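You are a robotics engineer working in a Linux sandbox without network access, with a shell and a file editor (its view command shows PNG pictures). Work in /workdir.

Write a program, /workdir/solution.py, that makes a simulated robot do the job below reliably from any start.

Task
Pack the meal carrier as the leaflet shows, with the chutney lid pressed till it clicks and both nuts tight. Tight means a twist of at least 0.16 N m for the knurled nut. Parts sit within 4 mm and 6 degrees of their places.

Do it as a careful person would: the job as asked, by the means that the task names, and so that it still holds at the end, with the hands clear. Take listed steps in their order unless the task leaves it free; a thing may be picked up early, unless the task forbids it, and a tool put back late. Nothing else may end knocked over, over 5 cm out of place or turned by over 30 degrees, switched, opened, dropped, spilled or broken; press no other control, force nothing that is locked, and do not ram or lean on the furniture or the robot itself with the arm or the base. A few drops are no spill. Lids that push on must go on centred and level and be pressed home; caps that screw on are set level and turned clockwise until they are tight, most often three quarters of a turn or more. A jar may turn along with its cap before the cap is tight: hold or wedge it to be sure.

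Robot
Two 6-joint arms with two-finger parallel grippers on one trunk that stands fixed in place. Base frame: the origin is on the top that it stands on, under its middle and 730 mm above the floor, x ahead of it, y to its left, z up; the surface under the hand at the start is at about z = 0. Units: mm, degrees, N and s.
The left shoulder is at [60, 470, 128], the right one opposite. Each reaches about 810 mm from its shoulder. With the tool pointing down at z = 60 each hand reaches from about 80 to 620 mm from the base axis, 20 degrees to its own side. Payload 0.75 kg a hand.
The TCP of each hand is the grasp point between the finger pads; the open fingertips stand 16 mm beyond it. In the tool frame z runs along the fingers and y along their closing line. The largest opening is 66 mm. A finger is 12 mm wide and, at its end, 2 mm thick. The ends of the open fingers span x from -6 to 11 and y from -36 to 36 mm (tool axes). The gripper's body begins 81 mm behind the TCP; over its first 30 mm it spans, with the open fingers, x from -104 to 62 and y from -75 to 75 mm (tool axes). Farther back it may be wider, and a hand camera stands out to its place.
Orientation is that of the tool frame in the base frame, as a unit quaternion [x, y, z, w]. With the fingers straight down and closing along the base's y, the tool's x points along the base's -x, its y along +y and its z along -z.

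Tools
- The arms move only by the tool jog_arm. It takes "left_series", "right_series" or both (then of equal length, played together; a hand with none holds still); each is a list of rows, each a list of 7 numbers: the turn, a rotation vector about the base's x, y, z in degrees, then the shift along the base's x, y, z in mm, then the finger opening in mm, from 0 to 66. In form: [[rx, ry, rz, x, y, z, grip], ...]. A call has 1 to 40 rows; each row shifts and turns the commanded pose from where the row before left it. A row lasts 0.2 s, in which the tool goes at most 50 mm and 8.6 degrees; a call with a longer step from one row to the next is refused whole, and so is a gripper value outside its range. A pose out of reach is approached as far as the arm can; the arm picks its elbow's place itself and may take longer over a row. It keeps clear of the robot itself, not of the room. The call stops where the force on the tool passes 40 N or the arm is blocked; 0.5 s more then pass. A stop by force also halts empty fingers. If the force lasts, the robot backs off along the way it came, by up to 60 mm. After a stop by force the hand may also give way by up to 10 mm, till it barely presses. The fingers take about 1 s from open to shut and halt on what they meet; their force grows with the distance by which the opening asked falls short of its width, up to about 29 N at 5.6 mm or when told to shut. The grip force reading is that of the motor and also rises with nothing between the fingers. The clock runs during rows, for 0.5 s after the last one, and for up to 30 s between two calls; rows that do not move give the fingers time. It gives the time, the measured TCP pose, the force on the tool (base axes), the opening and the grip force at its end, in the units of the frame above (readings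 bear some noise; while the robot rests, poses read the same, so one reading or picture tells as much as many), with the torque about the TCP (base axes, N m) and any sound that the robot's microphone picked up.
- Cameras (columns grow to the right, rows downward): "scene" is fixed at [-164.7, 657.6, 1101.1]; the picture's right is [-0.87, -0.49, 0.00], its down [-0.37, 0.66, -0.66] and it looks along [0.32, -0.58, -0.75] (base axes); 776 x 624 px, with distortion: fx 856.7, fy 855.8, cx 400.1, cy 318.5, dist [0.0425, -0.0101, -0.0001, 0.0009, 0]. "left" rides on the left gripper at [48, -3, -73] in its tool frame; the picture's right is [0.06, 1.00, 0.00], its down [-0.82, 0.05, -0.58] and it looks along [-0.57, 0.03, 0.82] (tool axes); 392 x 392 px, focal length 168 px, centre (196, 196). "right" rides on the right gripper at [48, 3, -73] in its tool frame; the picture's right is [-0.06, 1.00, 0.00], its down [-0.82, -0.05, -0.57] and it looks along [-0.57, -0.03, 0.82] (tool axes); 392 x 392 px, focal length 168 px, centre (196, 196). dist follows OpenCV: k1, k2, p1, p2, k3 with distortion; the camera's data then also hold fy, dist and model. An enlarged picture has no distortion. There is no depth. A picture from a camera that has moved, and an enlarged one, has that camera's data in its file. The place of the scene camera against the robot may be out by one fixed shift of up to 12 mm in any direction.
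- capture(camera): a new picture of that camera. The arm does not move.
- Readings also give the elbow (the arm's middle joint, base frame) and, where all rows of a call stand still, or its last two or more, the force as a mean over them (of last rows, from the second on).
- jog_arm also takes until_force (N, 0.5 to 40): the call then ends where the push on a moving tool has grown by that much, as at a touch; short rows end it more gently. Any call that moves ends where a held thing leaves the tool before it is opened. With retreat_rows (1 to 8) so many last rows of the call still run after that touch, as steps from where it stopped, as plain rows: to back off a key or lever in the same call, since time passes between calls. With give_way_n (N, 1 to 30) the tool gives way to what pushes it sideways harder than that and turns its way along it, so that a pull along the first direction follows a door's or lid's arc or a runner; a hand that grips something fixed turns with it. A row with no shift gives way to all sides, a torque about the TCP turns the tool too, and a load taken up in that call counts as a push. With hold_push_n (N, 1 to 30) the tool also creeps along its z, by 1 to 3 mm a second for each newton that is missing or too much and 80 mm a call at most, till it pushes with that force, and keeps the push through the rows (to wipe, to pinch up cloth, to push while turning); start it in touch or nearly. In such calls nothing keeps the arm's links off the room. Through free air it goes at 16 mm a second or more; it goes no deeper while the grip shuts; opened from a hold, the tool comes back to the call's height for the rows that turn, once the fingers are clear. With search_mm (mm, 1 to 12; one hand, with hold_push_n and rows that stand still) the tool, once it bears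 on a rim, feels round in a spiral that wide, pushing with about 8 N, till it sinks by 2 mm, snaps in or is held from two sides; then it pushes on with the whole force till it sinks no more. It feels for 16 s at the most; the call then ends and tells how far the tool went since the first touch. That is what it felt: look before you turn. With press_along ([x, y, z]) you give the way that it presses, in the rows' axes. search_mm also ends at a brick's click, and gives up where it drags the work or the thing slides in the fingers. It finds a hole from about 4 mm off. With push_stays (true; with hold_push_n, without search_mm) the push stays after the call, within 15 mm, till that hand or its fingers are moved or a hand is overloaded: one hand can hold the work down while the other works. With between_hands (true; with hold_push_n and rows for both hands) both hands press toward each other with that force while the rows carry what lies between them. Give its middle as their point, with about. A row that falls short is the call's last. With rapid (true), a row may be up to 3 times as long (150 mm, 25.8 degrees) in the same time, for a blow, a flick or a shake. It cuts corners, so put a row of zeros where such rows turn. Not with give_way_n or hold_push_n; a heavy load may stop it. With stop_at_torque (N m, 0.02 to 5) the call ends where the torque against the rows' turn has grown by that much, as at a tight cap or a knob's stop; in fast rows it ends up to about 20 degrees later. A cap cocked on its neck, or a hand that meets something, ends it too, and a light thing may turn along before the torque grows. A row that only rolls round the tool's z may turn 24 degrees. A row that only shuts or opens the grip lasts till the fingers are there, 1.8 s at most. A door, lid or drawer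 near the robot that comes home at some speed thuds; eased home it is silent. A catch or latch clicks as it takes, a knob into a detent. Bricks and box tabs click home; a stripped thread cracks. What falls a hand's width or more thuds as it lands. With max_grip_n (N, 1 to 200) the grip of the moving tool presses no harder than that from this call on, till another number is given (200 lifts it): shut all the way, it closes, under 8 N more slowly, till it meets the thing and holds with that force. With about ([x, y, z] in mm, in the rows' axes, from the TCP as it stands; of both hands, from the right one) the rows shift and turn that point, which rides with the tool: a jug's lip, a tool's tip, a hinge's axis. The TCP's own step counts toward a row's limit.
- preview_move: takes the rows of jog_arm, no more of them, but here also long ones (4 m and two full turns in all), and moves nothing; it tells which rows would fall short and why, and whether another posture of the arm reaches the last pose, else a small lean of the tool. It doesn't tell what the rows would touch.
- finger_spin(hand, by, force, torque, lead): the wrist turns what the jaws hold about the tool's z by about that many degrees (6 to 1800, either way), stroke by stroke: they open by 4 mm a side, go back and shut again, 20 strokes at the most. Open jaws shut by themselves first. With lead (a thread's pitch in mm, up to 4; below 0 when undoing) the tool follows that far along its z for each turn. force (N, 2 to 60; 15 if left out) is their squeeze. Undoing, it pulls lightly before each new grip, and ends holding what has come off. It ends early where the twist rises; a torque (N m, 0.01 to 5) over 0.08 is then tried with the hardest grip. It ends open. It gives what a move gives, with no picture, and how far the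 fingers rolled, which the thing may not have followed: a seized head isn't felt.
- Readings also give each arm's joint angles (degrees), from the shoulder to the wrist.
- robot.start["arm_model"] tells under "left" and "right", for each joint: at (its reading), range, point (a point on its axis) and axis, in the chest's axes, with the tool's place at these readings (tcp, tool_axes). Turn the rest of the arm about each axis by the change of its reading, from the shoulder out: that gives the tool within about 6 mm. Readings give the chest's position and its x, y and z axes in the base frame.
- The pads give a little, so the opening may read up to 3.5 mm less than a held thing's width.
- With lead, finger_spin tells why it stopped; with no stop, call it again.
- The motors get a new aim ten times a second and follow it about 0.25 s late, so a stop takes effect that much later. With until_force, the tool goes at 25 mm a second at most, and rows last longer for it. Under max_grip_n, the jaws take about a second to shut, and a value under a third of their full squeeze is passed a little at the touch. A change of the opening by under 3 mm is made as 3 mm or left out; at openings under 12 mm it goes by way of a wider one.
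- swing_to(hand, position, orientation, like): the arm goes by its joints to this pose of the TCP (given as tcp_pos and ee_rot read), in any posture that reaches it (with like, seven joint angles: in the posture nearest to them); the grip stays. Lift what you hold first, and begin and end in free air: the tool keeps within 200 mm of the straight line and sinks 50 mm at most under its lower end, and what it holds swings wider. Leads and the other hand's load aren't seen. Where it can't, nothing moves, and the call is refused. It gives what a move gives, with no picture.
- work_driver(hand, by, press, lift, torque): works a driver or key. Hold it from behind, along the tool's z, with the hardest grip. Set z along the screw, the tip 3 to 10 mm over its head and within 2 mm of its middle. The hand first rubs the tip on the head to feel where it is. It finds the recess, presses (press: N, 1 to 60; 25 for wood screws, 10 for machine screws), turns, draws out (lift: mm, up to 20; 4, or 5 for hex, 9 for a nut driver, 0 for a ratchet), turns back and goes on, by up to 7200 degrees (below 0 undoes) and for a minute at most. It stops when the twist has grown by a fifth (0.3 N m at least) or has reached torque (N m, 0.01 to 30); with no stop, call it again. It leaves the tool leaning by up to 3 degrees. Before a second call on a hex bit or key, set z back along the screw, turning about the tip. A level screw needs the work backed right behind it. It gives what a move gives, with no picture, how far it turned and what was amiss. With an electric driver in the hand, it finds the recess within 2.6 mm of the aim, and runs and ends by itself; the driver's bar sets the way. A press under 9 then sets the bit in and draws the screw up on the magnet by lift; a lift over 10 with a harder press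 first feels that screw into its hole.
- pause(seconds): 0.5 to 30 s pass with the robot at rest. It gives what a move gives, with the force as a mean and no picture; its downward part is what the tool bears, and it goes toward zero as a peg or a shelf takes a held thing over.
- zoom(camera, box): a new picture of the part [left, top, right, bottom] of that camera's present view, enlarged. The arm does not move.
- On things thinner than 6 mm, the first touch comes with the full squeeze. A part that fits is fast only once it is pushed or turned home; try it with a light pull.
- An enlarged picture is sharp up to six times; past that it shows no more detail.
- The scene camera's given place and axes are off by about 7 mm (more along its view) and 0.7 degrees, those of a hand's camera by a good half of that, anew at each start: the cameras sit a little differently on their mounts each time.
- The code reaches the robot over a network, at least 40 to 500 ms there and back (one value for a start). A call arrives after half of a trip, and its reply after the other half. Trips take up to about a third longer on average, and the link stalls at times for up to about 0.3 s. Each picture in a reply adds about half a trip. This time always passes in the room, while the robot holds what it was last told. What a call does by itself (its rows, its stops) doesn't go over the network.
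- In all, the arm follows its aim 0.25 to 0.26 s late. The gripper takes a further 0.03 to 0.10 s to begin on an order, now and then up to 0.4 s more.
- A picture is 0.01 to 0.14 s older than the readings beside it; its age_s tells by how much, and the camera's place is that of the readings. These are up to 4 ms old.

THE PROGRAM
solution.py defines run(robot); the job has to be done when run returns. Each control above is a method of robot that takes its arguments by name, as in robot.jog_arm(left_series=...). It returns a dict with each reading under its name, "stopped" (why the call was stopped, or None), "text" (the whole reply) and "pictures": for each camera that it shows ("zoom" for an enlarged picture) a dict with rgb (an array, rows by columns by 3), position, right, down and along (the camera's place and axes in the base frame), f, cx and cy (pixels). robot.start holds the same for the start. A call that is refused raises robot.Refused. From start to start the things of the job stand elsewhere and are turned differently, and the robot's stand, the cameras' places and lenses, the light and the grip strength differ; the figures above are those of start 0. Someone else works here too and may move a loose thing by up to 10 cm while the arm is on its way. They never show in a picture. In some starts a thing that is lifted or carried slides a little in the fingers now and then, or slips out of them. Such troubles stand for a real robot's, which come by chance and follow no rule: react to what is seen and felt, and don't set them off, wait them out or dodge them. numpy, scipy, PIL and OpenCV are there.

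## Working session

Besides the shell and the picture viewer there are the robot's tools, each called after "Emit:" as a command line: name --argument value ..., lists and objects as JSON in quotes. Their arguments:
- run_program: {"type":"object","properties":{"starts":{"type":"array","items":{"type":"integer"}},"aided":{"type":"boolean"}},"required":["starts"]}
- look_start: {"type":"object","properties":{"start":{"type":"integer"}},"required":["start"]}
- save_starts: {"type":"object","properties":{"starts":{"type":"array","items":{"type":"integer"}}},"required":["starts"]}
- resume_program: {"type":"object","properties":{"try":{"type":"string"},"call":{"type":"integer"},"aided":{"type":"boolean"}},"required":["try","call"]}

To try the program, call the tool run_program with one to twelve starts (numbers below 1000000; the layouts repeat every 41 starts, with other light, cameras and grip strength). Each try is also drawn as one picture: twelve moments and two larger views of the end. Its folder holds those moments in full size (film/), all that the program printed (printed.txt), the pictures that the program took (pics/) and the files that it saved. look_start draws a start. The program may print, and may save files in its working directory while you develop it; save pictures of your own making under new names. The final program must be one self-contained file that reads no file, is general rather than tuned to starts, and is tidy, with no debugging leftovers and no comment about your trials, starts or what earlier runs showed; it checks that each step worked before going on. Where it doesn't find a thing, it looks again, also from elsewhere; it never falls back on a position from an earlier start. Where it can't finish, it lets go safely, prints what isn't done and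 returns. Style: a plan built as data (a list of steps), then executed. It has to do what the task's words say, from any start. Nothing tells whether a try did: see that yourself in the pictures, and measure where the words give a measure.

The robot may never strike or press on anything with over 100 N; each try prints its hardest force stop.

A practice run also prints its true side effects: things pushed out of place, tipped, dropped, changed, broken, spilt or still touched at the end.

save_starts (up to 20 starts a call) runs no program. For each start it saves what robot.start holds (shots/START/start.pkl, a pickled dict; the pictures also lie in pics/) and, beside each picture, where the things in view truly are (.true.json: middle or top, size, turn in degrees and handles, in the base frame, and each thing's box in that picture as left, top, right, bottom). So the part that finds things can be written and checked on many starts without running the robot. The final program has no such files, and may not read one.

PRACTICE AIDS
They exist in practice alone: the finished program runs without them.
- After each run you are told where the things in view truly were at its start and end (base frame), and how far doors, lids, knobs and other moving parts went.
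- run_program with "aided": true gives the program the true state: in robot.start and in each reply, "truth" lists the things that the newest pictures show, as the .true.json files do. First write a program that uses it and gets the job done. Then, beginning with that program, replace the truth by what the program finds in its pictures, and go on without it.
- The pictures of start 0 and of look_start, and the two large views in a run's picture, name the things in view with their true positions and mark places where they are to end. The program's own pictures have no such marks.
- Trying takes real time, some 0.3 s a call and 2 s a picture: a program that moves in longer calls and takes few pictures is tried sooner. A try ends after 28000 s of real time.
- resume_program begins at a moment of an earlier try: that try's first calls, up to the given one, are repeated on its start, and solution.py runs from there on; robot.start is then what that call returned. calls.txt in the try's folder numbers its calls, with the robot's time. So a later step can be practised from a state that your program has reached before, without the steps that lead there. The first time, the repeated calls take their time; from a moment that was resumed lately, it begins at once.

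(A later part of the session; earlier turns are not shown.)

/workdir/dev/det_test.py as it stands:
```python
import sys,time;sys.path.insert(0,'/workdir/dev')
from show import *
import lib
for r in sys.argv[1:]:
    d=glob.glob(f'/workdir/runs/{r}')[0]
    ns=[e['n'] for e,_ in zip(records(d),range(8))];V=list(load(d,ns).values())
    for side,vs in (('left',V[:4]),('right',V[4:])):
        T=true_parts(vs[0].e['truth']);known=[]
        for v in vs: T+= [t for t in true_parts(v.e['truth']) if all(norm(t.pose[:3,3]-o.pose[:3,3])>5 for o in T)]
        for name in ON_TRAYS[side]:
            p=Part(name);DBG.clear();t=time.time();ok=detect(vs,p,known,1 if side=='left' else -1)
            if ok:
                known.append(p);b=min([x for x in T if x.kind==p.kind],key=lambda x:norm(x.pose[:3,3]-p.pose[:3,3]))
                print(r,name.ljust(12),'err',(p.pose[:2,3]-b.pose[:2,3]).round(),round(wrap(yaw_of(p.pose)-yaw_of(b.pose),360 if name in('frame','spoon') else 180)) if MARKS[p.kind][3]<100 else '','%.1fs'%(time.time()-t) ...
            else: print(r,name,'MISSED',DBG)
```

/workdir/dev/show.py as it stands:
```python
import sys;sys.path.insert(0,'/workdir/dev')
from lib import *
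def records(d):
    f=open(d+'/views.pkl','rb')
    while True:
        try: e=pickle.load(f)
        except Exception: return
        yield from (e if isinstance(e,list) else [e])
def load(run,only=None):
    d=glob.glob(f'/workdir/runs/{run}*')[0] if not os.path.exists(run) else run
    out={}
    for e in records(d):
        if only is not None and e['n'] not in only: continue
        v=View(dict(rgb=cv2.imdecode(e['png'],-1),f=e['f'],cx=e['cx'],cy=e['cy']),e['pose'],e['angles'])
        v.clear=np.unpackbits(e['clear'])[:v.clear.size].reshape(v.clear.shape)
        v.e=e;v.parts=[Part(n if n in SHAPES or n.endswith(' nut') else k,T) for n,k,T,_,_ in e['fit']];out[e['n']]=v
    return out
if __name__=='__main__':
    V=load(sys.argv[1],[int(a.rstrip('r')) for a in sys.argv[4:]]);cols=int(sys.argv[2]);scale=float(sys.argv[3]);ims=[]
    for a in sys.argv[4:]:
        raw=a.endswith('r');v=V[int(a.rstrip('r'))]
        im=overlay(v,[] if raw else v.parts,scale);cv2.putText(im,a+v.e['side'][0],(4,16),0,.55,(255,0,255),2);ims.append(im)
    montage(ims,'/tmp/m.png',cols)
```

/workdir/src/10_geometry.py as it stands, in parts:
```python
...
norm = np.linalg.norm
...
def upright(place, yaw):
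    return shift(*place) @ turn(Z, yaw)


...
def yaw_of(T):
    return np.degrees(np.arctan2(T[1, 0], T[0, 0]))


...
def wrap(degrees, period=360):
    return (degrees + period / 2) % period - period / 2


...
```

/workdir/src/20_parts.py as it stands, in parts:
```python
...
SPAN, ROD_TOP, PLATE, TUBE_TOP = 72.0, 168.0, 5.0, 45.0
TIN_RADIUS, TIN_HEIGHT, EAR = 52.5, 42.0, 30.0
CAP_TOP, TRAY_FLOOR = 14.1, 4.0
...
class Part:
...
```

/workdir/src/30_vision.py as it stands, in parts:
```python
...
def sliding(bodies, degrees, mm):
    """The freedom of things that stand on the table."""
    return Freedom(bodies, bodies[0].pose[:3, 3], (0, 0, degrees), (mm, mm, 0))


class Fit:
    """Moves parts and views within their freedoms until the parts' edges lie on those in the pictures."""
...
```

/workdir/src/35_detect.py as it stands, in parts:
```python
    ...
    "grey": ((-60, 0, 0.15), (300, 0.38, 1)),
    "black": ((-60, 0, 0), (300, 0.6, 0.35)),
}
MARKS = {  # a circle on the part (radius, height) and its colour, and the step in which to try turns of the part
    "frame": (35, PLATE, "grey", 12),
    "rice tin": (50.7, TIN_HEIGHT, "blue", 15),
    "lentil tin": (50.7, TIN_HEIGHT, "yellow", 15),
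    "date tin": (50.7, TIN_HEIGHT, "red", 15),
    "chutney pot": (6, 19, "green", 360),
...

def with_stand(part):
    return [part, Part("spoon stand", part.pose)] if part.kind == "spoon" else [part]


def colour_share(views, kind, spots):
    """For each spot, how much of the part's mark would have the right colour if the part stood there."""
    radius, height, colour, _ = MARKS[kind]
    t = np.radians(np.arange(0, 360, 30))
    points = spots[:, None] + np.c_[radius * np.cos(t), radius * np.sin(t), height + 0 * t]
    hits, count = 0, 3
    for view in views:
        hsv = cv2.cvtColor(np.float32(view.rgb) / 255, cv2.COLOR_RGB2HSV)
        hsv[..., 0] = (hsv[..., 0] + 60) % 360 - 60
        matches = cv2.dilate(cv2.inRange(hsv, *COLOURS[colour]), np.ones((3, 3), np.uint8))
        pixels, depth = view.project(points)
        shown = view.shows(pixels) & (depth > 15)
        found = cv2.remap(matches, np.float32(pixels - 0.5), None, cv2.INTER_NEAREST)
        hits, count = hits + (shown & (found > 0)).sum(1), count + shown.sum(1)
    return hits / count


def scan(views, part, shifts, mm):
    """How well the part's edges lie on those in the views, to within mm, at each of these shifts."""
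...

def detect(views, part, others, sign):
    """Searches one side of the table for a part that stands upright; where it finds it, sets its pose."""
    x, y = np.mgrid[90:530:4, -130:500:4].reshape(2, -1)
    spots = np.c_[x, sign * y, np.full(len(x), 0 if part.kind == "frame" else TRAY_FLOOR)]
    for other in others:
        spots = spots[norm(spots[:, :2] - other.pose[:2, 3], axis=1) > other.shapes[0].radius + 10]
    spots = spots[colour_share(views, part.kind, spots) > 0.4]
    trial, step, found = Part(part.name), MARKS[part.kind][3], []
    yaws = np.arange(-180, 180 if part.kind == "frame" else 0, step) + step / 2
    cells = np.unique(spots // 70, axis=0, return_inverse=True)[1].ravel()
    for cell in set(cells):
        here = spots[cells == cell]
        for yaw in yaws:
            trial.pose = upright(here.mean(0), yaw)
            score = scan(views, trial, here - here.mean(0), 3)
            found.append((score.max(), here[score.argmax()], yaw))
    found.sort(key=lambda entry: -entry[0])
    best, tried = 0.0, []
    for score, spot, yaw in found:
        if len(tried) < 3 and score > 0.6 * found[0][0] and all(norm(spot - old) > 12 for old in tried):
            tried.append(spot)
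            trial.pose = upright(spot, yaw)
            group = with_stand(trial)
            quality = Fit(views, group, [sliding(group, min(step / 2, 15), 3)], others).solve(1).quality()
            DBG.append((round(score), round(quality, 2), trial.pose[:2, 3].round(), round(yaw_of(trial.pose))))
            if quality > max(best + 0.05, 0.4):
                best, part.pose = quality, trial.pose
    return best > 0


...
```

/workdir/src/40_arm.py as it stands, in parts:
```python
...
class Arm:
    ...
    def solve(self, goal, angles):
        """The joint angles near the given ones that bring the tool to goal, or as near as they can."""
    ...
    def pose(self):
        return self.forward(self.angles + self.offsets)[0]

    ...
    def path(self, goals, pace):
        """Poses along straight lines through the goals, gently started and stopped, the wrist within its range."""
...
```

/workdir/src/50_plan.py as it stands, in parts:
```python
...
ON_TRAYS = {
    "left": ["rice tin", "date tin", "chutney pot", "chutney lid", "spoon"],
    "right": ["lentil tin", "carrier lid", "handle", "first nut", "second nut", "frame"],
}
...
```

```bash
cd /workdir && python - <<'E'
s=open('src/35_detect.py').read()
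a=s.index('MARKS = {');b=s.index('def with_stand')
s=s[:a]+'''MARKS = {  # a circle on the part (radius, height), its colour, and the turns of the part that a first search tries
    "frame": (35, PLATE, "grey", 3),
    "rice tin": (50.7, TIN_HEIGHT, "blue", 1),
    "lentil tin": (50.7, TIN_HEIGHT, "yellow", 1),
    "date tin": (50.7, TIN_HEIGHT, "red", 1),
    "chutney pot": (6, 19, "green", 1),
    "chutney lid": (10, CAP_TOP, "orange", 1),
    "carrier lid": (40, 3, "white", 1),
    "handle": (3, 44, "black", 24),
    "nut": (9, 15, "black", 1),
    "spoon": (14, 0, "grey", 4),
}


'''+s[b:]
a=s.index('def detect(')
s=s[:a]+'''def best_place(views, part, spots, yaws, mm):
    """The best score among these spots and turns, and the pose that has it."""
    found, middle = [], spots.mean(0)
    for yaw in yaws:
        score = scan(views, Part(part.name, upright(middle, yaw)), spots - middle, mm)
        found.append((score.max(), upright(spots[score.argmax()], yaw)))
    return max(found, key=lambda entry: entry[0])


def detect(views, part, others, sign):
    """Searches one side of the table for a part that stands upright; where it finds it, sets its pose."""
    x, y = np.mgrid[90:530:4, -130:500:4].reshape(2, -1)
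    spots = np.c_[x, sign * y, np.full(len(x), 0 if part.kind == "frame" else TRAY_FLOOR)]
    for other in others:
        spots = spots[norm(spots[:, :2] - other.pose[:2, 3], axis=1) > other.shapes[0].radius + 10]
    spots = spots[colour_share(views, part.kind, spots) > 0.4]
    cells = np.unique(spots // 70, axis=0, return_inverse=True)[1].ravel()
    yaws = np.linspace(-180, 0, MARKS[part.kind][3], endpoint=False)
    found = sorted((best_place(views, part, spots[cells == cell], yaws, 3) for cell in set(cells)), key=lambda f: -f[0])
    nearby, best = np.mgrid[-4:5:2, -4:5:2, 0:1].reshape(3, -1).T, 0.0
    for score, place in [entry for entry in found[:3] if entry[0] > 0.6 * found[0][0]]:
        if part.kind not in DISCS:
            place = best_place(views, part, place[:3, 3] + nearby, range(-180, 180 * (part.kind == "frame"), 3), 2)[1]
        group = with_stand(Part(part.name, place))
        quality = Fit(views, group, [sliding(group, 2, 2)], others).solve(1).quality()
        DBG.append((round(score), round(quality, 2), group[0].pose[:2, 3].round(), round(yaw_of(group[0].pose))))
        if quality > max(best + 0.05, 0.45):
            best, part.pose = quality, group[0].pose
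    return best > 0


DISCS = ("chutney pot", "chutney lid", "nut")
DBG = []
'''
open('src/35_detect.py','w').write(s)
E
sed -i 's/if MARKS\[p.kind\]\[3\]<100/if p.kind not in DISCS/' dev/det_test.py
(python dev/det_test.py 015_start0 015_start14 015_start2 012_start0 > /tmp/a.txt &  python dev/det_test.py 015_start3 015_start6 014_start9 012_start1 > /tmp/b.txt; wait); cat /tmp/a.txt /tmp/b.txt | sort -k2,3 -s
```

```text
015_start0 carrier lid  err [1. 1.] 0 1.0s 313/0.81@373,-355,-90
015_start14 carrier lid  err [0. 1.] 0 1.1s 252/0.85@380,-308,-92
015_start2 carrier lid  err [1. 4.] 0 0.9s 306/0.91@381,-361,-92
012_start0 carrier lid  err [1. 2.] 0 1.0s 325/0.82@373,-354,-90
015_start3 carrier lid  err [-7. 13.] 0 1.6s 339/0.87@367,-362,-92
015_start6 carrier lid  err [ 4. -9.] -2 1.0s 324/0.92@382,-375,-90
014_start9 carrier lid  err [ 2. -6.] -1 1.0s 346/0.82@366,-317,-95
012_start1 carrier lid  err [8. 4.] 0 1.0s 274/0.87@378,-376,-95
015_start0 chutney lid  err [5. 6.]  0.2s 94/0.8@216,106,-180
015_start14 chutney lid  err [-1. -1.]  0.1s 110/0.87@231,152,-180
015_start2 chutney lid  err [ 5. -1.]  0.1s 105/0.83@222,118,180
012_start0 chutney lid  err [6. 5.]  0.2s 95/0.82@217,105,180
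015_start3 chutney lid  err [ 9. -1.]  0.1s 96/0.85@244,119,180
015_start6 chutney lid  err [-7. -6.]  0.1s 102/0.94@220,101,-180
014_start9 chutney lid  err [9. 0.]  0.1s 130/0.94@243,162,180
012_start1 chutney lid  err [4. 3.]  0.1s 92/0.87@208,119,-180 80/0.87@208,119,180
015_start0 chutney pot  err [6. 6.]  0.1s 179/0.73@317,106,180
015_start14 chutney pot  err [-1. -2.]  0.1s 190/0.7@331,155,-180
015_start2 chutney pot  err [ 6. -1.]  0.1s 164/0.67@323,117,-180
012_start0 chutney pot  err [6. 6.]  0.1s 181/0.74@317,106,180
015_start3 chutney pot  err [10. -2.]  0.2s 190/0.74@345,118,180 145/0.73@345,118,-180
015_start6 chutney pot  err [ -6. -10.]  0.1s 200/0.84@321,108,-180
014_start9 chutney pot  err [10. -0.]  0.1s 210/0.81@344,159,180
012_start1 chutney pot  err [5. 3.]  0.1s 194/0.7@309,118,180
015_start0 date tin     err [6. 7.] 1 1.2s 574/0.72@396,243,-89
015_start14 date tin     err [ 1. -1.] 0 1.1s 503/0.75@408,294,-88
015_start2 date tin     err [7. 0.] 1 1.2s 572/0.71@405,253,-90
012_start0 date tin     err [7. 7.] 1 1.1s 595/0.72@397,243,-89
015_start3 date tin     err [12. -2.] -1 1.1s 524/0.75@427,253,-91
015_start6 date tin     err [ -1. -12.] -2 1.1s 628/0.83@391,249,-86
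014_start9 date tin     err [10.  1.] 1 1.0s 500/0.88@428,293,-91
012_start1 date tin     err [5. 4.] 0 1.2s 608/0.73@390,254,-90
015_start0 first nut    err [1. 1.]  0.3s 95/0.85@242,-221,180 83/0.87@342,-220,180
015_start14 first nut    err [1. 1.]  0.3s 78/0.81@356,-172,-180 71/0.78@256,-168,-180
015_start2 first nut    err [-1.  3.]  0.3s 109/0.93@254,-222,180 97/0.93@354,-225,180
012_start0 first nut    err [0. 2.]  0.3s 88/0.87@241,-220,-180 85/0.91@342,-220,-180
015_start3 first nut    err [-10.  13.]  0.3s 98/0.93@339,-226,-180 91/0.94@239,-225,-180
015_start6 first nut    err [ 6. -6.]  0.3s 99/0.96@250,-241,180 91/0.94@351,-239,180
014_start9 first nut    err [ 5. -4.]  0.3s 76/0.92@248,-171,-180 72/0.93@348,-180,180 70/0.91@348,-180,180
012_start1 first nut    err [6. 3.]  0.2s 96/0.93@259,-230,-180 91/0.93@359,-238,-180
015_start0 frame        err [1. 3.] 0 8.5s 117/0.74@357,-63,-83 90/0.2@230,-252,69 83/0.2@316,-446,-3
015_start14 frame        err [1. 1.] 0 8.7s 119/0.37@406,-9,-119 90/0.22@521,-290,51 87/0.71@364,0,-84
015_start2 frame        err [-4.  5.] 1 6.1s 168/0.87@348,-47,-97 151/0.87@348,-47,-97
012_start0 frame        err [0. 3.] 0 7.9s 125/0.73@356,-62,-83 84/0.2@230,-252,69 83/0.27@512,-310,54
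015_start3 frame        err [-12.  14.] 2 7.1s 201/0.85@354,-75,-84 123/0.85@354,-75,-84
015_start6 frame        err [10. -7.] -1 8.1s 174/0.88@383,-73,-92 147/0.88@383,-73,-92 106/0.53@353,133,-54
014_start9 frame        err [19. -9.] -10 8.0s 94/0.44@419,-15,-118 92/0.5@412,-17,-113 84/0.22@322,-367,180
012_start1 frame        err [6. 6.] 1 8.0s 144/0.81@371,-29,-85 108/0.48@336,135,-65 94/0.21@251,-254,66
015_start0 handle       err [1. 1.] 0 9.6s 348/0.79@467,-340,-90 215/0.79@467,-340,-90
015_start14 handle       err [1. 1.] 0 6.7s 306/0.74@475,-297,-92
015_start2 handle       err [0. 5.] 0 8.9s 295/0.85@475,-348,-92 233/0.84@475,-349,-92
012_start0 handle       err [1. 1.] 0 9.1s 345/0.8@467,-340,-90 211/0.8@467,-340,-90
015_start3 handle       err [-8. 15.] 1 7.1s 320/0.93@461,-349,-91 254/0.93@461,-349,-91
015_start6 handle       err [  5. -10.] -2 10.0s 326/0.93@476,-359,-90 222/0.91@476,-359,-90
014_start9 handle       err [ 3. -9.] -1 7.0s 351/0.87@462,-311,-95
012_start1 handle       err [8. 3.] 0 8.5s 280/0.87@473,-370,-95 180/0.68@474,-362,-95
015_start0 lentil tin   err [1. 1.] 1 1.7s 441/0.84@239,-356,-89 310/0.83@239,-356,-89
015_start14 lentil tin   err [0. 0.] 0 0.9s 472/0.76@246,-304,-92
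015_start2 lentil tin   err [1. 1.] 1 0.9s 503/0.86@247,-358,-91
012_start0 lentil tin   err [1. 1.] 1 1.6s 458/0.85@239,-356,-89 322/0.85@239,-356,-89
015_start3 lentil tin   err [-8. 11.] 1 1.3s 497/0.92@232,-360,-91
015_start6 lentil tin   err [ 4. -7.] -1 0.9s 431/0.92@248,-377,-89
014_start9 lentil tin   err [ 1. -4.] -1 0.9s 471/0.84@232,-306,-95
012_start1 lentil tin   err [7. 2.] 0 1.0s 454/0.89@244,-365,-95
015_start0 rice tin     err [5. 6.] 1 1.0s 412/0.66@245,241,-89
015_start14 rice tin     err [-0. -0.] 0 1.0s 394/0.77@257,289,-88
015_start2 rice tin     err [ 5. -0.] 1 1.0s 422/0.68@253,254,-90
012_start0 rice tin     err [5. 6.] 1 1.1s 412/0.66@245,241,-89
015_start3 rice tin     err [11. -1.] -1 1.7s 364/0.7@276,254,-91 267/0.7@276,254,-91
015_start6 rice tin     err [-2. -7.] -2 1.0s 435/0.83@241,238,-86
014_start9 rice tin     err [9. 1.] 0 1.7s 427/0.83@277,297,-92 322/0.83@277,297,-92
012_start1 rice tin     err [4. 4.] 0 0.9s 484/0.75@239,255,-90
015_start0 second nut   err [1. 2.]  0.2s 83/0.87@342,-220,180
015_start14 second nut   err [1. 1.]  0.2s 71/0.78@256,-168,-180
015_start2 second nut   err [-1.  3.]  0.2s 97/0.93@354,-225,180
012_start0 second nut   err [1. 2.]  0.2s 85/0.91@342,-220,-180
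015_start3 second nut   err [-10.  11.]  0.2s 91/0.94@239,-225,-180
015_start6 second nut   err [ 7. -7.]  0.2s 91/0.94@351,-239,180
014_start9 second nut   err [ 5. -6.]  0.2s 72/0.93@348,-180,180 70/0.91@348,-180,180
012_start1 second nut   err [6. 4.]  0.2s 91/0.93@359,-238,-180
015_start0 spoon        err [7. 6.] 0 1.8s 98/0.56@423,102,-90
015_start14 spoon        err [ 1. -2.] -2 2.8s 107/0.69@438,154,-90 72/0.45@355,71,-57
015_start2 spoon        err [ 8. -1.] -1 2.1s 93/0.59@430,111,-92
012_start0 spoon        err [7. 5.] 0 1.7s 95/0.61@423,101,-90
015_start3 spoon        err [11. -3.] 3 2.8s 74/0.61@451,112,-87 46/0.46@369,-21,-66
015_start6 spoon        err [ -5. -13.] -2 3.1s 151/0.8@427,111,-86
014_start9 spoon        err [12.  0.] 2 1.8s 107/0.73@450,151,-90
012_start1 spoon        err [6. 2.] 0 2.0s 110/0.64@415,112,-90
```

```bash
cd /workdir && python - <<'E'
s=open('src/35_detect.py').read()
a=s.index('MARKS = {');b=s.index('def with_stand')
s=s[:a]+'''MARKS = {  # circles on and round each part, as radius, height and colour
    "frame": [(35, PLATE, "grey"), (70, 0, "wood")],
    "rice tin": [(50.7, TIN_HEIGHT, "blue")],
    "lentil tin": [(50.7, TIN_HEIGHT, "yellow")],
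    "date tin": [(50.7, TIN_HEIGHT, "red")],
    "chutney pot": [(6, 19, "green")],
    "chutney lid": [(10, CAP_TOP, "orange")],
    "carrier lid": [(40, 3, "white")],
    "handle": [(3, 44, "black"), (35, 0, "light")],
    "nut": [(9, 15, "black"), (25, 0, "light")],
    "spoon": [(14, 0, "grey")],
}
FIRST_TURNS = {"frame": range(0, 360, 12), "handle": range(0, 180, 8), "spoon": range(-180, 0, 45)}
DISCS = ("chutney pot", "chutney lid", "nut")


'''+s[b:]
s=s.replace('''    "black": ((-60, 0, 0), (300, 0.6, 0.35)),
''','''    "black": ((-60, 0, 0), (300, 0.6, 0.35)),
    "light": ((-60, 0, 0.27), (300, 1, 1)),
    "wood": ((15, 0.28, 0.3), (55, 0.8, 1)),
''')
s=s.replace('''def colour_share(views, kind, spots):
    """For each spot, how much of the part's mark would have the right colour if the part stood there."""
    radius, height, colour, _ = MARKS[kind]
''','''def colour_share(views, spots, radius, height, colour):
    """For each spot, how much of a circle round it has this colour."""
''')
s=s.replace('''    spots = spots[colour_share(views, part.kind, spots) > 0.4]
''','''    for mark in MARKS[part.kind]:
        spots = spots[colour_share(views, spots, *mark) > 0.4] if len(spots) else spots
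''')
s=s.replace('''    yaws = np.linspace(-180, 0, MARKS[part.kind][3], endpoint=False)
''','''    yaws = FIRST_TURNS.get(part.kind, [0])
''').replace('''DISCS = ("chutney pot", "chutney lid", "nut")
DBG''','DBG')
open('src/35_detect.py','w').write(s)
E
(python dev/det_test.py 015_start0 015_start14 015_start2 012_start0 > /tmp/a.txt &  python dev/det_test.py 015_start3 015_start6 014_start9 012_start1 > /tmp/b.txt; wait); cat /tmp/a.txt /tmp/b.txt | sort -k2,3 -s | grep "frame\|handle\|MISS\|first"; grep -n "detect\|RECOVER\|TROUBLE\|False" runs/015_start*/log.txt runs/014_start9/log.txt runs/012*/log.txt| awk -F: '$2>70' | cut -c1-170
```

```text
015_start0 first nut    err [1. 1.]  0.3s 95/0.85@242,-221,0 83/0.87@342,-220,0
015_start14 first nut    err [1. 1.]  0.2s 78/0.81@356,-172,0 71/0.78@256,-168,0
015_start2 first nut    err [-1.  3.]  0.2s 109/0.93@254,-222,0 97/0.93@354,-225,0
012_start0 first nut    err [0. 2.]  0.3s 88/0.87@241,-220,0 85/0.91@342,-220,0
015_start3 first nut    err [-10.  13.]  0.2s 98/0.93@339,-226,0 91/0.94@239,-225,0
015_start6 first nut    err [ 6. -6.]  0.3s 99/0.96@250,-241,0 91/0.94@351,-239,0
014_start9 first nut    err [ 5. -4.]  0.3s 76/0.92@248,-171,0 72/0.93@348,-180,0 70/0.91@348,-180,0
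012_start1 first nut    err [6. 3.]  0.3s 96/0.93@259,-230,0 91/0.93@359,-238,0
015_start0 frame        err [1. 3.] 0 20.5s 284/0.74@357,-63,-83
015_start14 frame        err [1. 1.] 0 19.7s 304/0.71@364,0,-84 280/0.71@364,0,-84
015_start2 frame        err [-4.  5.] 1 20.9s 325/0.87@348,-47,-97 309/0.87@348,-47,-97
012_start0 frame        err [0. 3.] 0 22.1s 286/0.73@356,-62,-83
015_start3 frame        err [-12.  14.] 2 25.4s 437/0.85@354,-75,-84 329/0.85@354,-75,-84
015_start6 frame        err [10. -7.] -1 22.9s 298/0.88@383,-73,-92 234/0.88@383,-73,-92
014_start9 frame        err [ 8. -6.] -2 19.0s 225/0.84@402,-14,-105
012_start1 frame        err [6. 6.] 1 27.4s 337/0.81@371,-29,-85
015_start0 handle       err [1. 1.] 0 8.8s 336/0.79@467,-340,-90 218/0.79@467,-340,-90
015_start14 handle       err [1. 1.] 0 5.7s 338/0.74@475,-297,-92
015_start2 handle       err [0. 5.] 0 8.1s 304/0.85@475,-348,-92 238/0.84@475,-349,-92
012_start0 handle       err [1. 1.] 0 9.2s 327/0.8@467,-340,-90 211/0.8@467,-340,-90
015_start3 handle       err [-8. 15.] 1 6.2s 321/0.93@461,-349,-91 255/0.93@461,-349,-91
015_start6 handle       err [  5. -10.] -2 8.5s 305/0.93@476,-359,-90 214/0.91@476,-359,-90
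014_start9 handle       err [ 3. -9.] -1 6.7s 345/0.87@462,-311,-95
012_start1 handle       err [8. 3.] 0 8.8s 258/0.87@473,-370,-95 157/0.68@474,-362,-95
runs/015_start0/log.txt:111:TROUBLE Trouble('the rice tin caught on something')
runs/015_start0/log.txt:112:RECOVER
runs/015_start0/log.txt:582:locate first nut False r:firstnut=0.14/318 rot [0. 0. 0.] mm [0. 0. 0.] at [ 242.9 -222.1    3.4] tilt [0. 0.] yaw 61.5
runs/015_start0/log.txt:586:detect first nut 0.81 [ 224.  -276.2    4. ] tilt [0. 0.] yaw -89.0
runs/015_start0/log.txt:1070:TROUBLE Trouble('the spoon could not be lined up')
runs/015_start0/log.txt:1071:RECOVER
runs/015_start0/log.txt:1131:TROUBLE Trouble('the spoon could not be lined up')
runs/015_start0/log.txt:1132:RECOVER
runs/015_start2/log.txt:220:TROUBLE Trouble('the left arm was stopped (stopped in row 6 (left hand): the held thing left the tool; the commanded pose is now the measured 
runs/015_start2/log.txt:221:RECOVER
runs/015_start2/log.txt:226:detect date tin 0.78 [403.8 247.8   4. ] tilt [0. 0.] yaw -91.5
runs/015_start2/log.txt:237:detect date tin 0.7 [339.7 225.7   4. ] tilt [0. 0.] yaw -92.1
runs/015_start2/log.txt:306:TROUBLE Trouble('the date tin could not be lined up')
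runs/015_start2/log.txt:307:RECOVER
runs/015_start2/log.txt:371:TROUBLE Trouble('the date tin could not be lined up')
runs/015_start2/log.txt:372:RECOVER
runs/015_start2/log.txt:430:TROUBLE Trouble('the date tin could not be lined up')
runs/015_start2/log.txt:431:RECOVER
runs/015_start2/log.txt:505:TROUBLE Trouble('the date tin could not be lined up')
runs/015_start2/log.txt:506:RECOVER
runs/015_start2/log.txt:565:TROUBLE Trouble('the date tin could not be lined up')
runs/015_start3/log.txt:364:TROUBLE Trouble('the chutney pot could not be lined up')
runs/015_start3/log.txt:365:RECOVER
runs/015_start6/log.txt:333:locate chutney lid False l:chutneyli=0.26/269 rot [0. 0. 0.] mm [0. 0. 0.] at [222.1  97.2   4.5] tilt [0. 0.] yaw -146.1
runs/015_start6/log.txt:337:detect chutney lid 0.0 [279. 176.   4.] tilt [0. 0.] yaw -91.0
runs/015_start6/log.txt:340:detect chutney lid 0.89 [273.  166.5   4. ] tilt [0. 0.] yaw -91.0
runs/015_start6/log.txt:1139:TROUBLE Trouble('the spoon could not be lined up')
runs/015_start6/log.txt:1140:RECOVER
runs/015_start6/log.txt:1209:TROUBLE Trouble('the spoon could not be lined up')
runs/015_start6/log.txt:1210:RECOVER
runs/015_start6/log.txt:1275:TROUBLE Trouble('the spoon could not be lined up')
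runs/015_start6/log.txt:1276:RECOVER
runs/014_start9/log.txt:473:TROUBLE Trouble('the carrier lid caught on something')
runs/014_start9/log.txt:474:RECOVER
runs/014_start9/log.txt:659:TROUBLE Trouble('the first nut is not where it was expected')
runs/014_start9/log.txt:660:RECOVER
runs/012_start1/log.txt:365:TROUBLE Trouble('todo')
```

```bash
cd /workdir && cat > dev/det_test1.py <<'E'
import sys,time;sys.path.insert(0,'/workdir/dev')
from show import *
for r in sys.argv[1:]:
    d=glob.glob(f'/workdir/runs/{r}')[0]
    ns=[e['n'] for e,_ in zip(records(d),range(8))];V=list(load(d,ns).values())
    for side,vs in (('left',V[:4]),('right',V[4:])):
        known=[];sg=1 if side=='left' else -1
        for name in ON_TRAYS[side]:
            p=Part(name)
            if detect(vs,p,known,sg): known.append(p)
        for p in known:
            out=[]
            for v in vs:
                q=Part(p.name);DBG.clear()
                if detect([v],q,[k for k in known if k is not p],sg):
                    e=norm(q.pose[:2,3]-p.pose[:2,3]);y=0 if p.kind in DISCS else wrap(yaw_of(q.pose)-yaw_of(p.pose),360 if p.kind=='frame' else 180)
                    out.append(('ok' if e<6 and abs(y)<8 else 'BAD %d,%d'%(e,y))+'/%.2f'%max(x[1] for x in DBG))
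                else: out.append('-')
            print(r,p.name.ljust(12),*[o.ljust(16) for o in out],flush=True)
E
(python dev/det_test1.py 015_start0 015_start14 015_start2 > /tmp/a.txt &  python dev/det_test1.py 015_start3 015_start6 014_start9 > /tmp/b.txt; wait); cat /tmp/a.txt /tmp/b.txt | sort -k2,3 -s
```

```text
015_start0 carrier lid  ok/0.83          ok/0.84          ok/0.87          ok/0.87         
015_start14 carrier lid  ok/0.81          ok/0.79          ok/0.91          ok/0.87         
015_start2 carrier lid  ok/0.86          ok/0.90          ok/0.93          ok/0.90         
015_start3 carrier lid  ok/0.85          ok/0.83          ok/0.85          ok/0.91         
015_start6 carrier lid  ok/0.92          ok/0.90          ok/0.90          ok/0.94         
014_start9 carrier lid  ok/0.87          ok/0.86          ok/0.91          ok/0.90         
015_start0 chutney lid  ok/0.70          ok/0.78          ok/0.71          ok/0.77         
015_start14 chutney lid  ok/0.85          ok/0.83          ok/0.76          ok/0.81         
015_start2 chutney lid  ok/0.73          ok/0.85          ok/0.75          ok/0.74         
015_start3 chutney lid  ok/0.78          ok/0.85          ok/0.73          ok/0.82         
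015_start6 chutney lid  ok/0.85          ok/0.90          ok/0.88          ok/0.85         
014_start9 chutney lid  ok/0.89          ok/0.88          ok/0.85          ok/0.88         
015_start0 chutney pot  ok/0.69          ok/0.71          ok/0.86          ok/0.66         
015_start14 chutney pot  ok/0.70          ok/0.78          ok/0.76          ok/0.65         
015_start2 chutney pot  ok/0.63          ok/0.69          ok/0.82          ok/0.69         
015_start3 chutney pot  ok/0.66          ok/0.77          ok/0.82          ok/0.71         
015_start6 chutney pot  ok/0.80          ok/0.81          ok/0.91          ok/0.77         
014_start9 chutney pot  ok/0.78          ok/0.84          ok/0.89          ok/0.80         
015_start0 date tin     ok/0.75          ok/0.70          ok/0.71          ok/0.72         
015_start14 date tin     ok/0.69          ok/0.76          ok/0.72          ok/0.83         
015_start2 date tin     ok/0.72          ok/0.66          ok/0.71          ok/0.75         
015_start3 date tin     ok/0.78          ok/0.72          ok/0.75          ok/0.74         
015_start6 date tin     ok/0.85          ok/0.80          ok/0.82          ok/0.84         
014_start9 date tin     ok/0.89          ok/0.89          ok/0.80          ok/0.89         
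015_start0 first nut    ok/0.79          ok/0.81          ok/0.77          ok/0.86         
015_start14 first nut    ok/0.73          ok/0.76          ok/0.78          ok/0.81         
015_start2 first nut    ok/0.86          ok/0.88          ok/0.89          ok/0.91         
015_start3 first nut    ok/0.89          ok/0.88          ok/0.90          ok/0.91         
015_start6 first nut    ok/0.91          ok/0.92          ok/0.91          ok/0.91         
014_start9 first nut    ok/0.85          ok/0.88          ok/0.85          ok/0.89         
015_start0 frame        ok/0.68          ok/0.76          -                ok/0.79         
015_start14 frame        ok/0.77          ok/0.70          -                ok/0.73         
015_start2 frame        ok/0.81          ok/0.86          -                ok/0.90         
014_start9 frame        ok/0.81          -                -                ok/0.91         
015_start3 frame        ok/0.83          ok/0.87          -                ok/0.86         
015_start6 frame        ok/0.88          ok/0.91          -                ok/0.92         
015_start0 handle       ok/0.77          ok/0.92          -                ok/0.85         
015_start14 handle       ok/0.78          ok/0.76          ok/0.68          ok/0.72         
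015_start2 handle       ok/0.81          ok/0.90          -                ok/0.89         
015_start3 handle       ok/0.87          ok/0.94          BAD 207,1/0.51   ok/0.91         
015_start6 handle       ok/0.87          ok/0.96          BAD 255,-89/0.46 ok/0.96         
014_start9 handle       ok/0.89          ok/0.95          BAD 20,-1/0.45   ok/0.85         
015_start0 lentil tin   ok/0.83          ok/0.82          ok/0.85          ok/0.86         
015_start14 lentil tin   ok/0.84          ok/0.82          ok/0.78          ok/0.73         
015_start2 lentil tin   ok/0.85          ok/0.86          ok/0.84          ok/0.90         
015_start3 lentil tin   ok/0.93          ok/0.90          ok/0.95          ok/0.91         
015_start6 lentil tin   ok/0.84          ok/0.94          ok/0.94          ok/0.95         
014_start9 lentil tin   ok/0.87          ok/0.88          ok/0.85          ok/0.84         
015_start0 rice tin     ok/0.56          ok/0.73          ok/0.65          ok/0.63         
015_start14 rice tin     ok/0.77          ok/0.81          ok/0.68          ok/0.81         
015_start2 rice tin     ok/0.64          ok/0.77          ok/0.62          ok/0.67         
015_start3 rice tin     ok/0.60          ok/0.71          ok/0.72          ok/0.70         
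015_start6 rice tin     ok/0.88          ok/0.83          ok/0.79          ok/0.78         
014_start9 rice tin     ok/0.83          ok/0.88          ok/0.75          ok/0.80         
015_start0 second nut   ok/0.82          ok/0.88          ok/0.77          ok/0.87         
015_start14 second nut   ok/0.55          ok/0.80          ok/0.72          ok/0.83         
015_start2 second nut   ok/0.83          ok/0.88          ok/0.86          ok/0.90         
015_start3 second nut   ok/0.91          ok/0.89          ok/0.86          ok/0.88         
015_start6 second nut   ok/0.87          ok/0.92          ok/0.89          ok/0.91         
014_start9 second nut   ok/0.85          ok/0.85          ok/0.87          ok/0.89         
015_start0 spoon        BAD 108,-9/0.48  ok/0.71          ok/0.51          BAD 0,17/0.67   
015_start14 spoon        BAD 2,11/0.55    BAD 0,65/0.63    ok/0.67          BAD 117,1/0.57  
015_start2 spoon        BAD 133,32/0.49  ok/0.60          ok/0.51          BAD 0,23/0.59   
015_start3 spoon        BAD 168,23/0.47  ok/0.65          ok/0.59          BAD 151,0/0.68  
014_start9 spoon        ok/0.66          BAD 0,8/0.78     ok/0.73          BAD 95,17/0.71  
015_start6 spoon        ok/0.72          BAD 1,10/0.82    ok/0.74          BAD 0,17/0.71   
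```

```bash
cd /workdir && grep -l "^tq" runs/*/log.txt; grep -h "^tq\|^group\|^free\|=== STEP 1[123]" runs/015_start0/log.txt runs/015_start6/log.txt | cut -c1-120 | head -150
```

```text
runs/015_start0/log.txt
runs/015_start14/log.txt
runs/015_start3/log.txt
runs/015_start6/log.txt
=== STEP 11 screw on first nut from call 375 cpu 55 wall 1029 rss 263
group 0 left 5.869296309996315 6
group 1 left 3.888689621093363 5
group 2 left 2.1872234417302536 2
group 3 left 1.5155064530896993 0
free [-0.07, 0.01, -0.02]
tq 0 angle -59.8 [0.15, -0.03, 0.17] [-1.8, -5.7, 0.1] 26.2
tq 1 angle -58.6 [0.18, -0.04, 0.19] [-2.8, -4.7, 0.6] 26.2
tq 2 angle -57.1 [-0.09, -0.05, 0.19] [-1.4, -2.7, 2.1] 26.2
tq 3 angle -55.5 [0.17, 0.01, 0.22] [-3.0, -5.2, 0.1] 26.2
tq 4 angle -54.0 [-0.03, -0.07, 0.2] [-1.8, -3.8, 1.0] 26.2
tq 5 angle -52.9 [-0.12, -0.06, 0.27] [-1.4, -2.2, 2.5] 26.2
=== STEP 12 screw on second nut from call 502 cpu 69 wall 1436 rss 263
group 0 left 6.23988068905939 6
group 1 left 4.397968455567707 6
group 2 left 2.29852737898716 2
group 3 left 1.6475349961112897 0
free [0.07, 0.01, -0.04]
tq 0 angle -59.5 [-0.14, -0.03, 0.04] [-1.9, -2.3, 1.8] 26.8
tq 1 angle -58.0 [-0.14, 0.0, 0.08] [-1.0, -2.1, 2.6] 26.8
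tq 2 angle -56.7 [-0.15, 0.0, 0.12] [-2.0, -2.1, 2.5] 26.8
tq 3 angle -55.3 [-0.2, 0.02, 0.12] [-2.3, -2.5, 1.9] 26.8
tq 4 angle -53.6 [-0.18, -0.01, 0.12] [-0.3, -2.7, 2.7] 26.8
tq 5 angle -52.4 [-0.13, 0.04, 0.14] [-1.1, -1.4, 2.7] 26.8
tq 6 angle -51.1 [-0.15, 0.0, 0.19] [-1.5, -1.9, 2.7] 26.8
tq 7 angle -49.7 [-0.13, -0.01, 0.17] [-0.6, -2.2, 2.7] 26.8
tq 8 angle -48.1 [-0.12, 0.01, 0.2] [-0.9, -1.1, 3.0] 26.8
tq 9 angle -46.8 [-0.22, 0.06, 0.23] [-0.6, 0.4, 3.7] 26.8
tq 10 angle -45.6 [-0.21, 0.05, 0.26] [0.5, 0.0, 2.9] 26.8
tq 11 angle -44.0 [-0.31, 0.03, 0.2] [-0.9, -0.1, 6.9] 26.8
tq 12 angle -40.2 [-0.24, 0.01, 0.25] [0.2, 1.8, 6.0] 26.8
tq 13 angle -36.0 [-0.16, 0.05, 0.28] [0.2, 1.0, 4.9] 26.9
tq 14 angle -31.6 [-0.02, -0.08, 0.21] [0.4, -0.3, 0.8] 26.8
tq 15 angle -27.6 [0.0, -0.04, 0.13] [0.6, 0.0, 0.2] 26.6
tq 16 angle -23.5 [-0.02, -0.06, 0.15] [0.9, 0.3, 2.2] 26.3
tq 17 angle -20.0 [-0.19, 0.12, 0.32] [1.3, 2.7, 6.4] 26.3
tq 18 angle -16.4 [0.11, -0.05, 0.33] [1.1, -0.8, 0.8] 26.3
tq 19 angle -12.4 [-0.18, 0.1, 0.29] [0.7, 2.8, 6.8] 26.3
tq 20 angle -9.2 [-0.19, 0.09, 0.42] [1.4, 2.8, 6.1] 26.4
tq 21 angle -4.9 [0.01, -0.03, 0.38] [0.4, -1.3, 1.9] 26.7
tq 22 angle -0.4 [-0.19, -0.03, 0.3] [1.1, 0.7, 5.2] 26.9
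tq 23 angle 4.1 [-0.03, 0.07, 0.22] [-0.4, -1.5, 3.9] 26.9
tq 24 angle 8.5 [0.01, 0.04, 0.16] [0.4, -3.4, 2.6] 26.7
tq 25 angle 13.2 [0.06, 0.03, 0.1] [-0.2, -4.9, 1.0] 26.4
tq 26 angle 16.8 [0.1, 0.04, 0.17] [-1.0, -4.1, 0.4] 26.2
tq 27 angle 19.5 [-0.37, 0.09, 0.39] [2.0, 0.2, 7.5] 26.2
tq 28 angle 22.8 [-0.17, -0.04, 0.5] [2.1, 0.4, 3.9] 26.3
tq 29 angle 27.3 [-0.3, 0.12, 0.4] [1.8, -0.7, 7.0] 26.6
tq 30 angle 31.7 [-0.26, 0.1, 0.38] [0.5, -1.6, 7.3] 26.7
tq 31 angle 36.9 [-0.06, -0.02, 0.12] [0.1, -2.0, 0.3] 26.5
tq 32 angle 41.0 [0.01, 0.1, 0.18] [-1.0, -3.7, 3.0] 26.1
tq 33 angle 44.4 [0.09, 0.05, 0.2] [0.6, -6.2, 0.2] 25.9
tq 34 angle 47.7 [-0.17, 0.16, 0.31] [0.4, -3.2, 4.5] 25.9
tq 35 angle 51.5 [-0.22, 0.11, 0.32] [0.7, -2.3, 5.0] 25.9
tq 36 angle 56.8 [-0.15, 0.06, 0.09] [-0.3, -2.8, 2.4] 25.1
=== STEP 13 put on spoon from call 648 cpu 86 wall 1963 rss 263
=== STEP 13 put on spoon from call 697 cpu 97 wall 2079 rss 263
=== STEP 13 put on spoon from call 734 cpu 108 wall 2166 rss 263
=== STEP 11 screw on first nut from call 391 cpu 56 wall 1112 rss 263
group 0 left 6.584590302115998 6
group 1 left 4.5269024627966985 6
group 2 left 2.4200373391095695 2
group 3 left 1.7890151280736006 1
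group 4 left 1.5544624276244576 0
free [0.06, -0.01, -0.02]
tq 0 angle -59.3 [-0.05, -0.01, 0.06] [-1.5, -3.0, 2.7] 26.8
tq 1 angle -58.1 [-0.04, 0.03, 0.11] [-1.0, -3.3, 4.0] 26.8
tq 2 angle -56.6 [-0.09, 0.05, 0.12] [-1.0, -2.0, 3.7] 26.8
tq 3 angle -55.0 [-0.07, 0.05, 0.13] [-0.5, -1.7, 4.1] 26.8
tq 4 angle -53.7 [-0.04, 0.13, 0.15] [-0.5, -1.3, 3.8] 26.8
tq 5 angle -52.5 [-0.01, 0.08, 0.19] [-1.2, -1.2, 3.5] 26.8
tq 6 angle -51.1 [-0.04, 0.1, 0.21] [-0.5, -1.5, 3.4] 26.8
tq 7 angle -49.6 [-0.04, 0.09, 0.18] [-0.7, -1.7, 4.8] 26.8
tq 8 angle -48.1 [-0.03, 0.06, 0.22] [-1.0, -0.9, 3.9] 26.8
tq 9 angle -46.7 [-0.14, 0.12, 0.23] [0.6, 1.7, 8.5] 26.8
tq 10 angle -45.6 [-0.05, 0.11, 0.24] [-0.7, -1.3, 4.4] 26.8
tq 11 angle -44.2 [-0.1, 0.05, 0.26] [1.7, 1.3, 7.5] 26.8
tq 12 angle -42.5 [-0.1, 0.12, 0.28] [0.4, -1.9, 4.4] 26.8
=== STEP 12 screw on second nut from call 534 cpu 69 wall 1554 rss 263
group 0 left 6.58834999113671 6
group 1 left 4.6276029334140105 6
group 2 left 2.5273101337770925 2
group 3 left 1.8921135511379248 1
group 4 left 1.591596698640501 0
free [-0.09, -0.02, -0.01]
tq 0 angle -59.6 [0.14, -0.07, 0.13] [0.2, -1.4, 0.1] 26.7
tq 1 angle -58.0 [0.17, 0.07, 0.13] [0.6, -2.4, 1.0] 26.7
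tq 2 angle -56.6 [-0.04, 0.21, 0.17] [0.0, 0.9, 2.1] 26.7
tq 3 angle -55.2 [0.0, 0.19, 0.21] [0.3, 1.3, 2.0] 26.7
tq 4 angle -53.9 [-0.03, 0.19, 0.16] [-0.3, 1.5, 1.6] 26.7
tq 5 angle -52.3 [0.02, 0.27, 0.17] [0.4, 1.4, 2.3] 26.7
tq 6 angle -50.9 [0.02, 0.26, 0.24] [0.5, 2.1, 2.0] 26.7
tq 7 angle -49.5 [0.0, 0.22, 0.26] [0.1, 1.4, 1.4] 26.7
tq 8 angle -48.6 [-0.04, 0.08, 0.24] [1.0, 1.3, 4.4] 26.7
tq 9 angle -46.8 [0.01, 0.22, 0.25] [0.9, 2.0, 2.1] 26.7
tq 10 angle -45.4 [-0.02, 0.02, 0.29] [0.2, -0.9, 2.0] 26.8
tq 11 angle -43.9 [0.01, 0.2, 0.27] [0.8, 1.5, 3.0] 26.8
tq 12 angle -40.2 [0.24, 0.07, 0.31] [0.1, -3.8, -0.4] 26.8
tq 13 angle -36.0 [-0.04, 0.11, 0.34] [-0.5, -1.7, 1.2] 26.8
tq 14 angle -32.2 [-0.15, 0.0, 0.29] [1.0, 2.9, 3.9] 26.8
tq 15 angle -27.6 [0.16, 0.01, 0.2] [0.2, -2.5, -0.5] 26.7
tq 16 angle -22.8 [0.01, 0.05, 0.04] [0.6, 0.2, 3.1] 26.3
tq 17 angle -19.7 [-0.1, -0.01, 0.21] [1.3, 1.6, 2.7] 26.1
tq 18 angle -16.4 [-0.04, 0.1, 0.37] [1.1, 1.2, 2.8] 26.1
tq 19 angle -13.4 [0.04, 0.06, 0.48] [0.3, 0.9, 2.1] 26.2
tq 20 angle -8.8 [0.03, 0.05, 0.45] [0.1, 0.5, 2.8] 26.5
tq 21 angle -4.5 [-0.05, 0.1, 0.34] [-1.6, 0.5, 2.1] 26.7
tq 22 angle 0.3 [-0.14, 0.08, 0.18] [-1.4, 2.2, 2.5] 26.3
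tq 23 angle 4.1 [-0.1, 0.02, 0.22] [-1.0, 4.2, 0.1] 25.9
tq 24 angle 7.8 [-0.1, 0.02, 0.32] [-1.7, 3.4, 3.7] 25.9
tq 25 angle 11.3 [0.14, -0.04, 0.31] [-2.6, 0.3, 0.2] 25.9
tq 26 angle 15.7 [0.23, 0.07, 0.21] [-2.4, -1.6, 0.4] 25.3
tq 27 angle 21.3 [0.01, 0.09, -0.04] [-2.7, 2.4, 1.0] 24.0
tq 28 angle 24.4 [0.16, 0.01, 0.08] [-3.6, -0.3, -0.2] 23.5
tq 29 angle 28.2 [-0.06, 0.13, 0.17] [-3.1, 1.2, 0.0] 22.8
tq 30 angle 32.1 [-0.07, 0.11, 0.13] [-3.9, 3.1, 0.6] 22.4
tq 31 angle 36.4 [0.05, -0.04, 0.04] [-0.1, -0.4, 0.2] 0.0
tq 32 angle 40.0 [0.01, 0.06, 0.0] [-0.5, 0.8, -0.4] 0.0
tq 33 angle 44.0 [-0.09, 0.03, 0.04] [0.4, 1.4, 1.3] 0.0
tq 34 angle 47.8 [0.08, 0.05, 0.03] [-0.6, -0.5, -1.0] 0.0
tq 35 angle 51.9 [-0.03, 0.04, 0.01] [-0.4, -1.1, -0.7] 0.0
tq 36 angle 55.8 [0.02, 0.03, 0.04] [-1.2, -1.8, -2.1] 0.0
=== STEP 13 put on spoon from call 697 cpu 85 wall 2137 rss 263
=== STEP 13 put on spoon from call 753 cpu 94 wall 2271 rss 263
=== STEP 13 put on spoon from call 799 cpu 102 wall 2387 rss 263
=== STEP 13 put on spoon from call 841 cpu 111 wall 2483 rss 263
```

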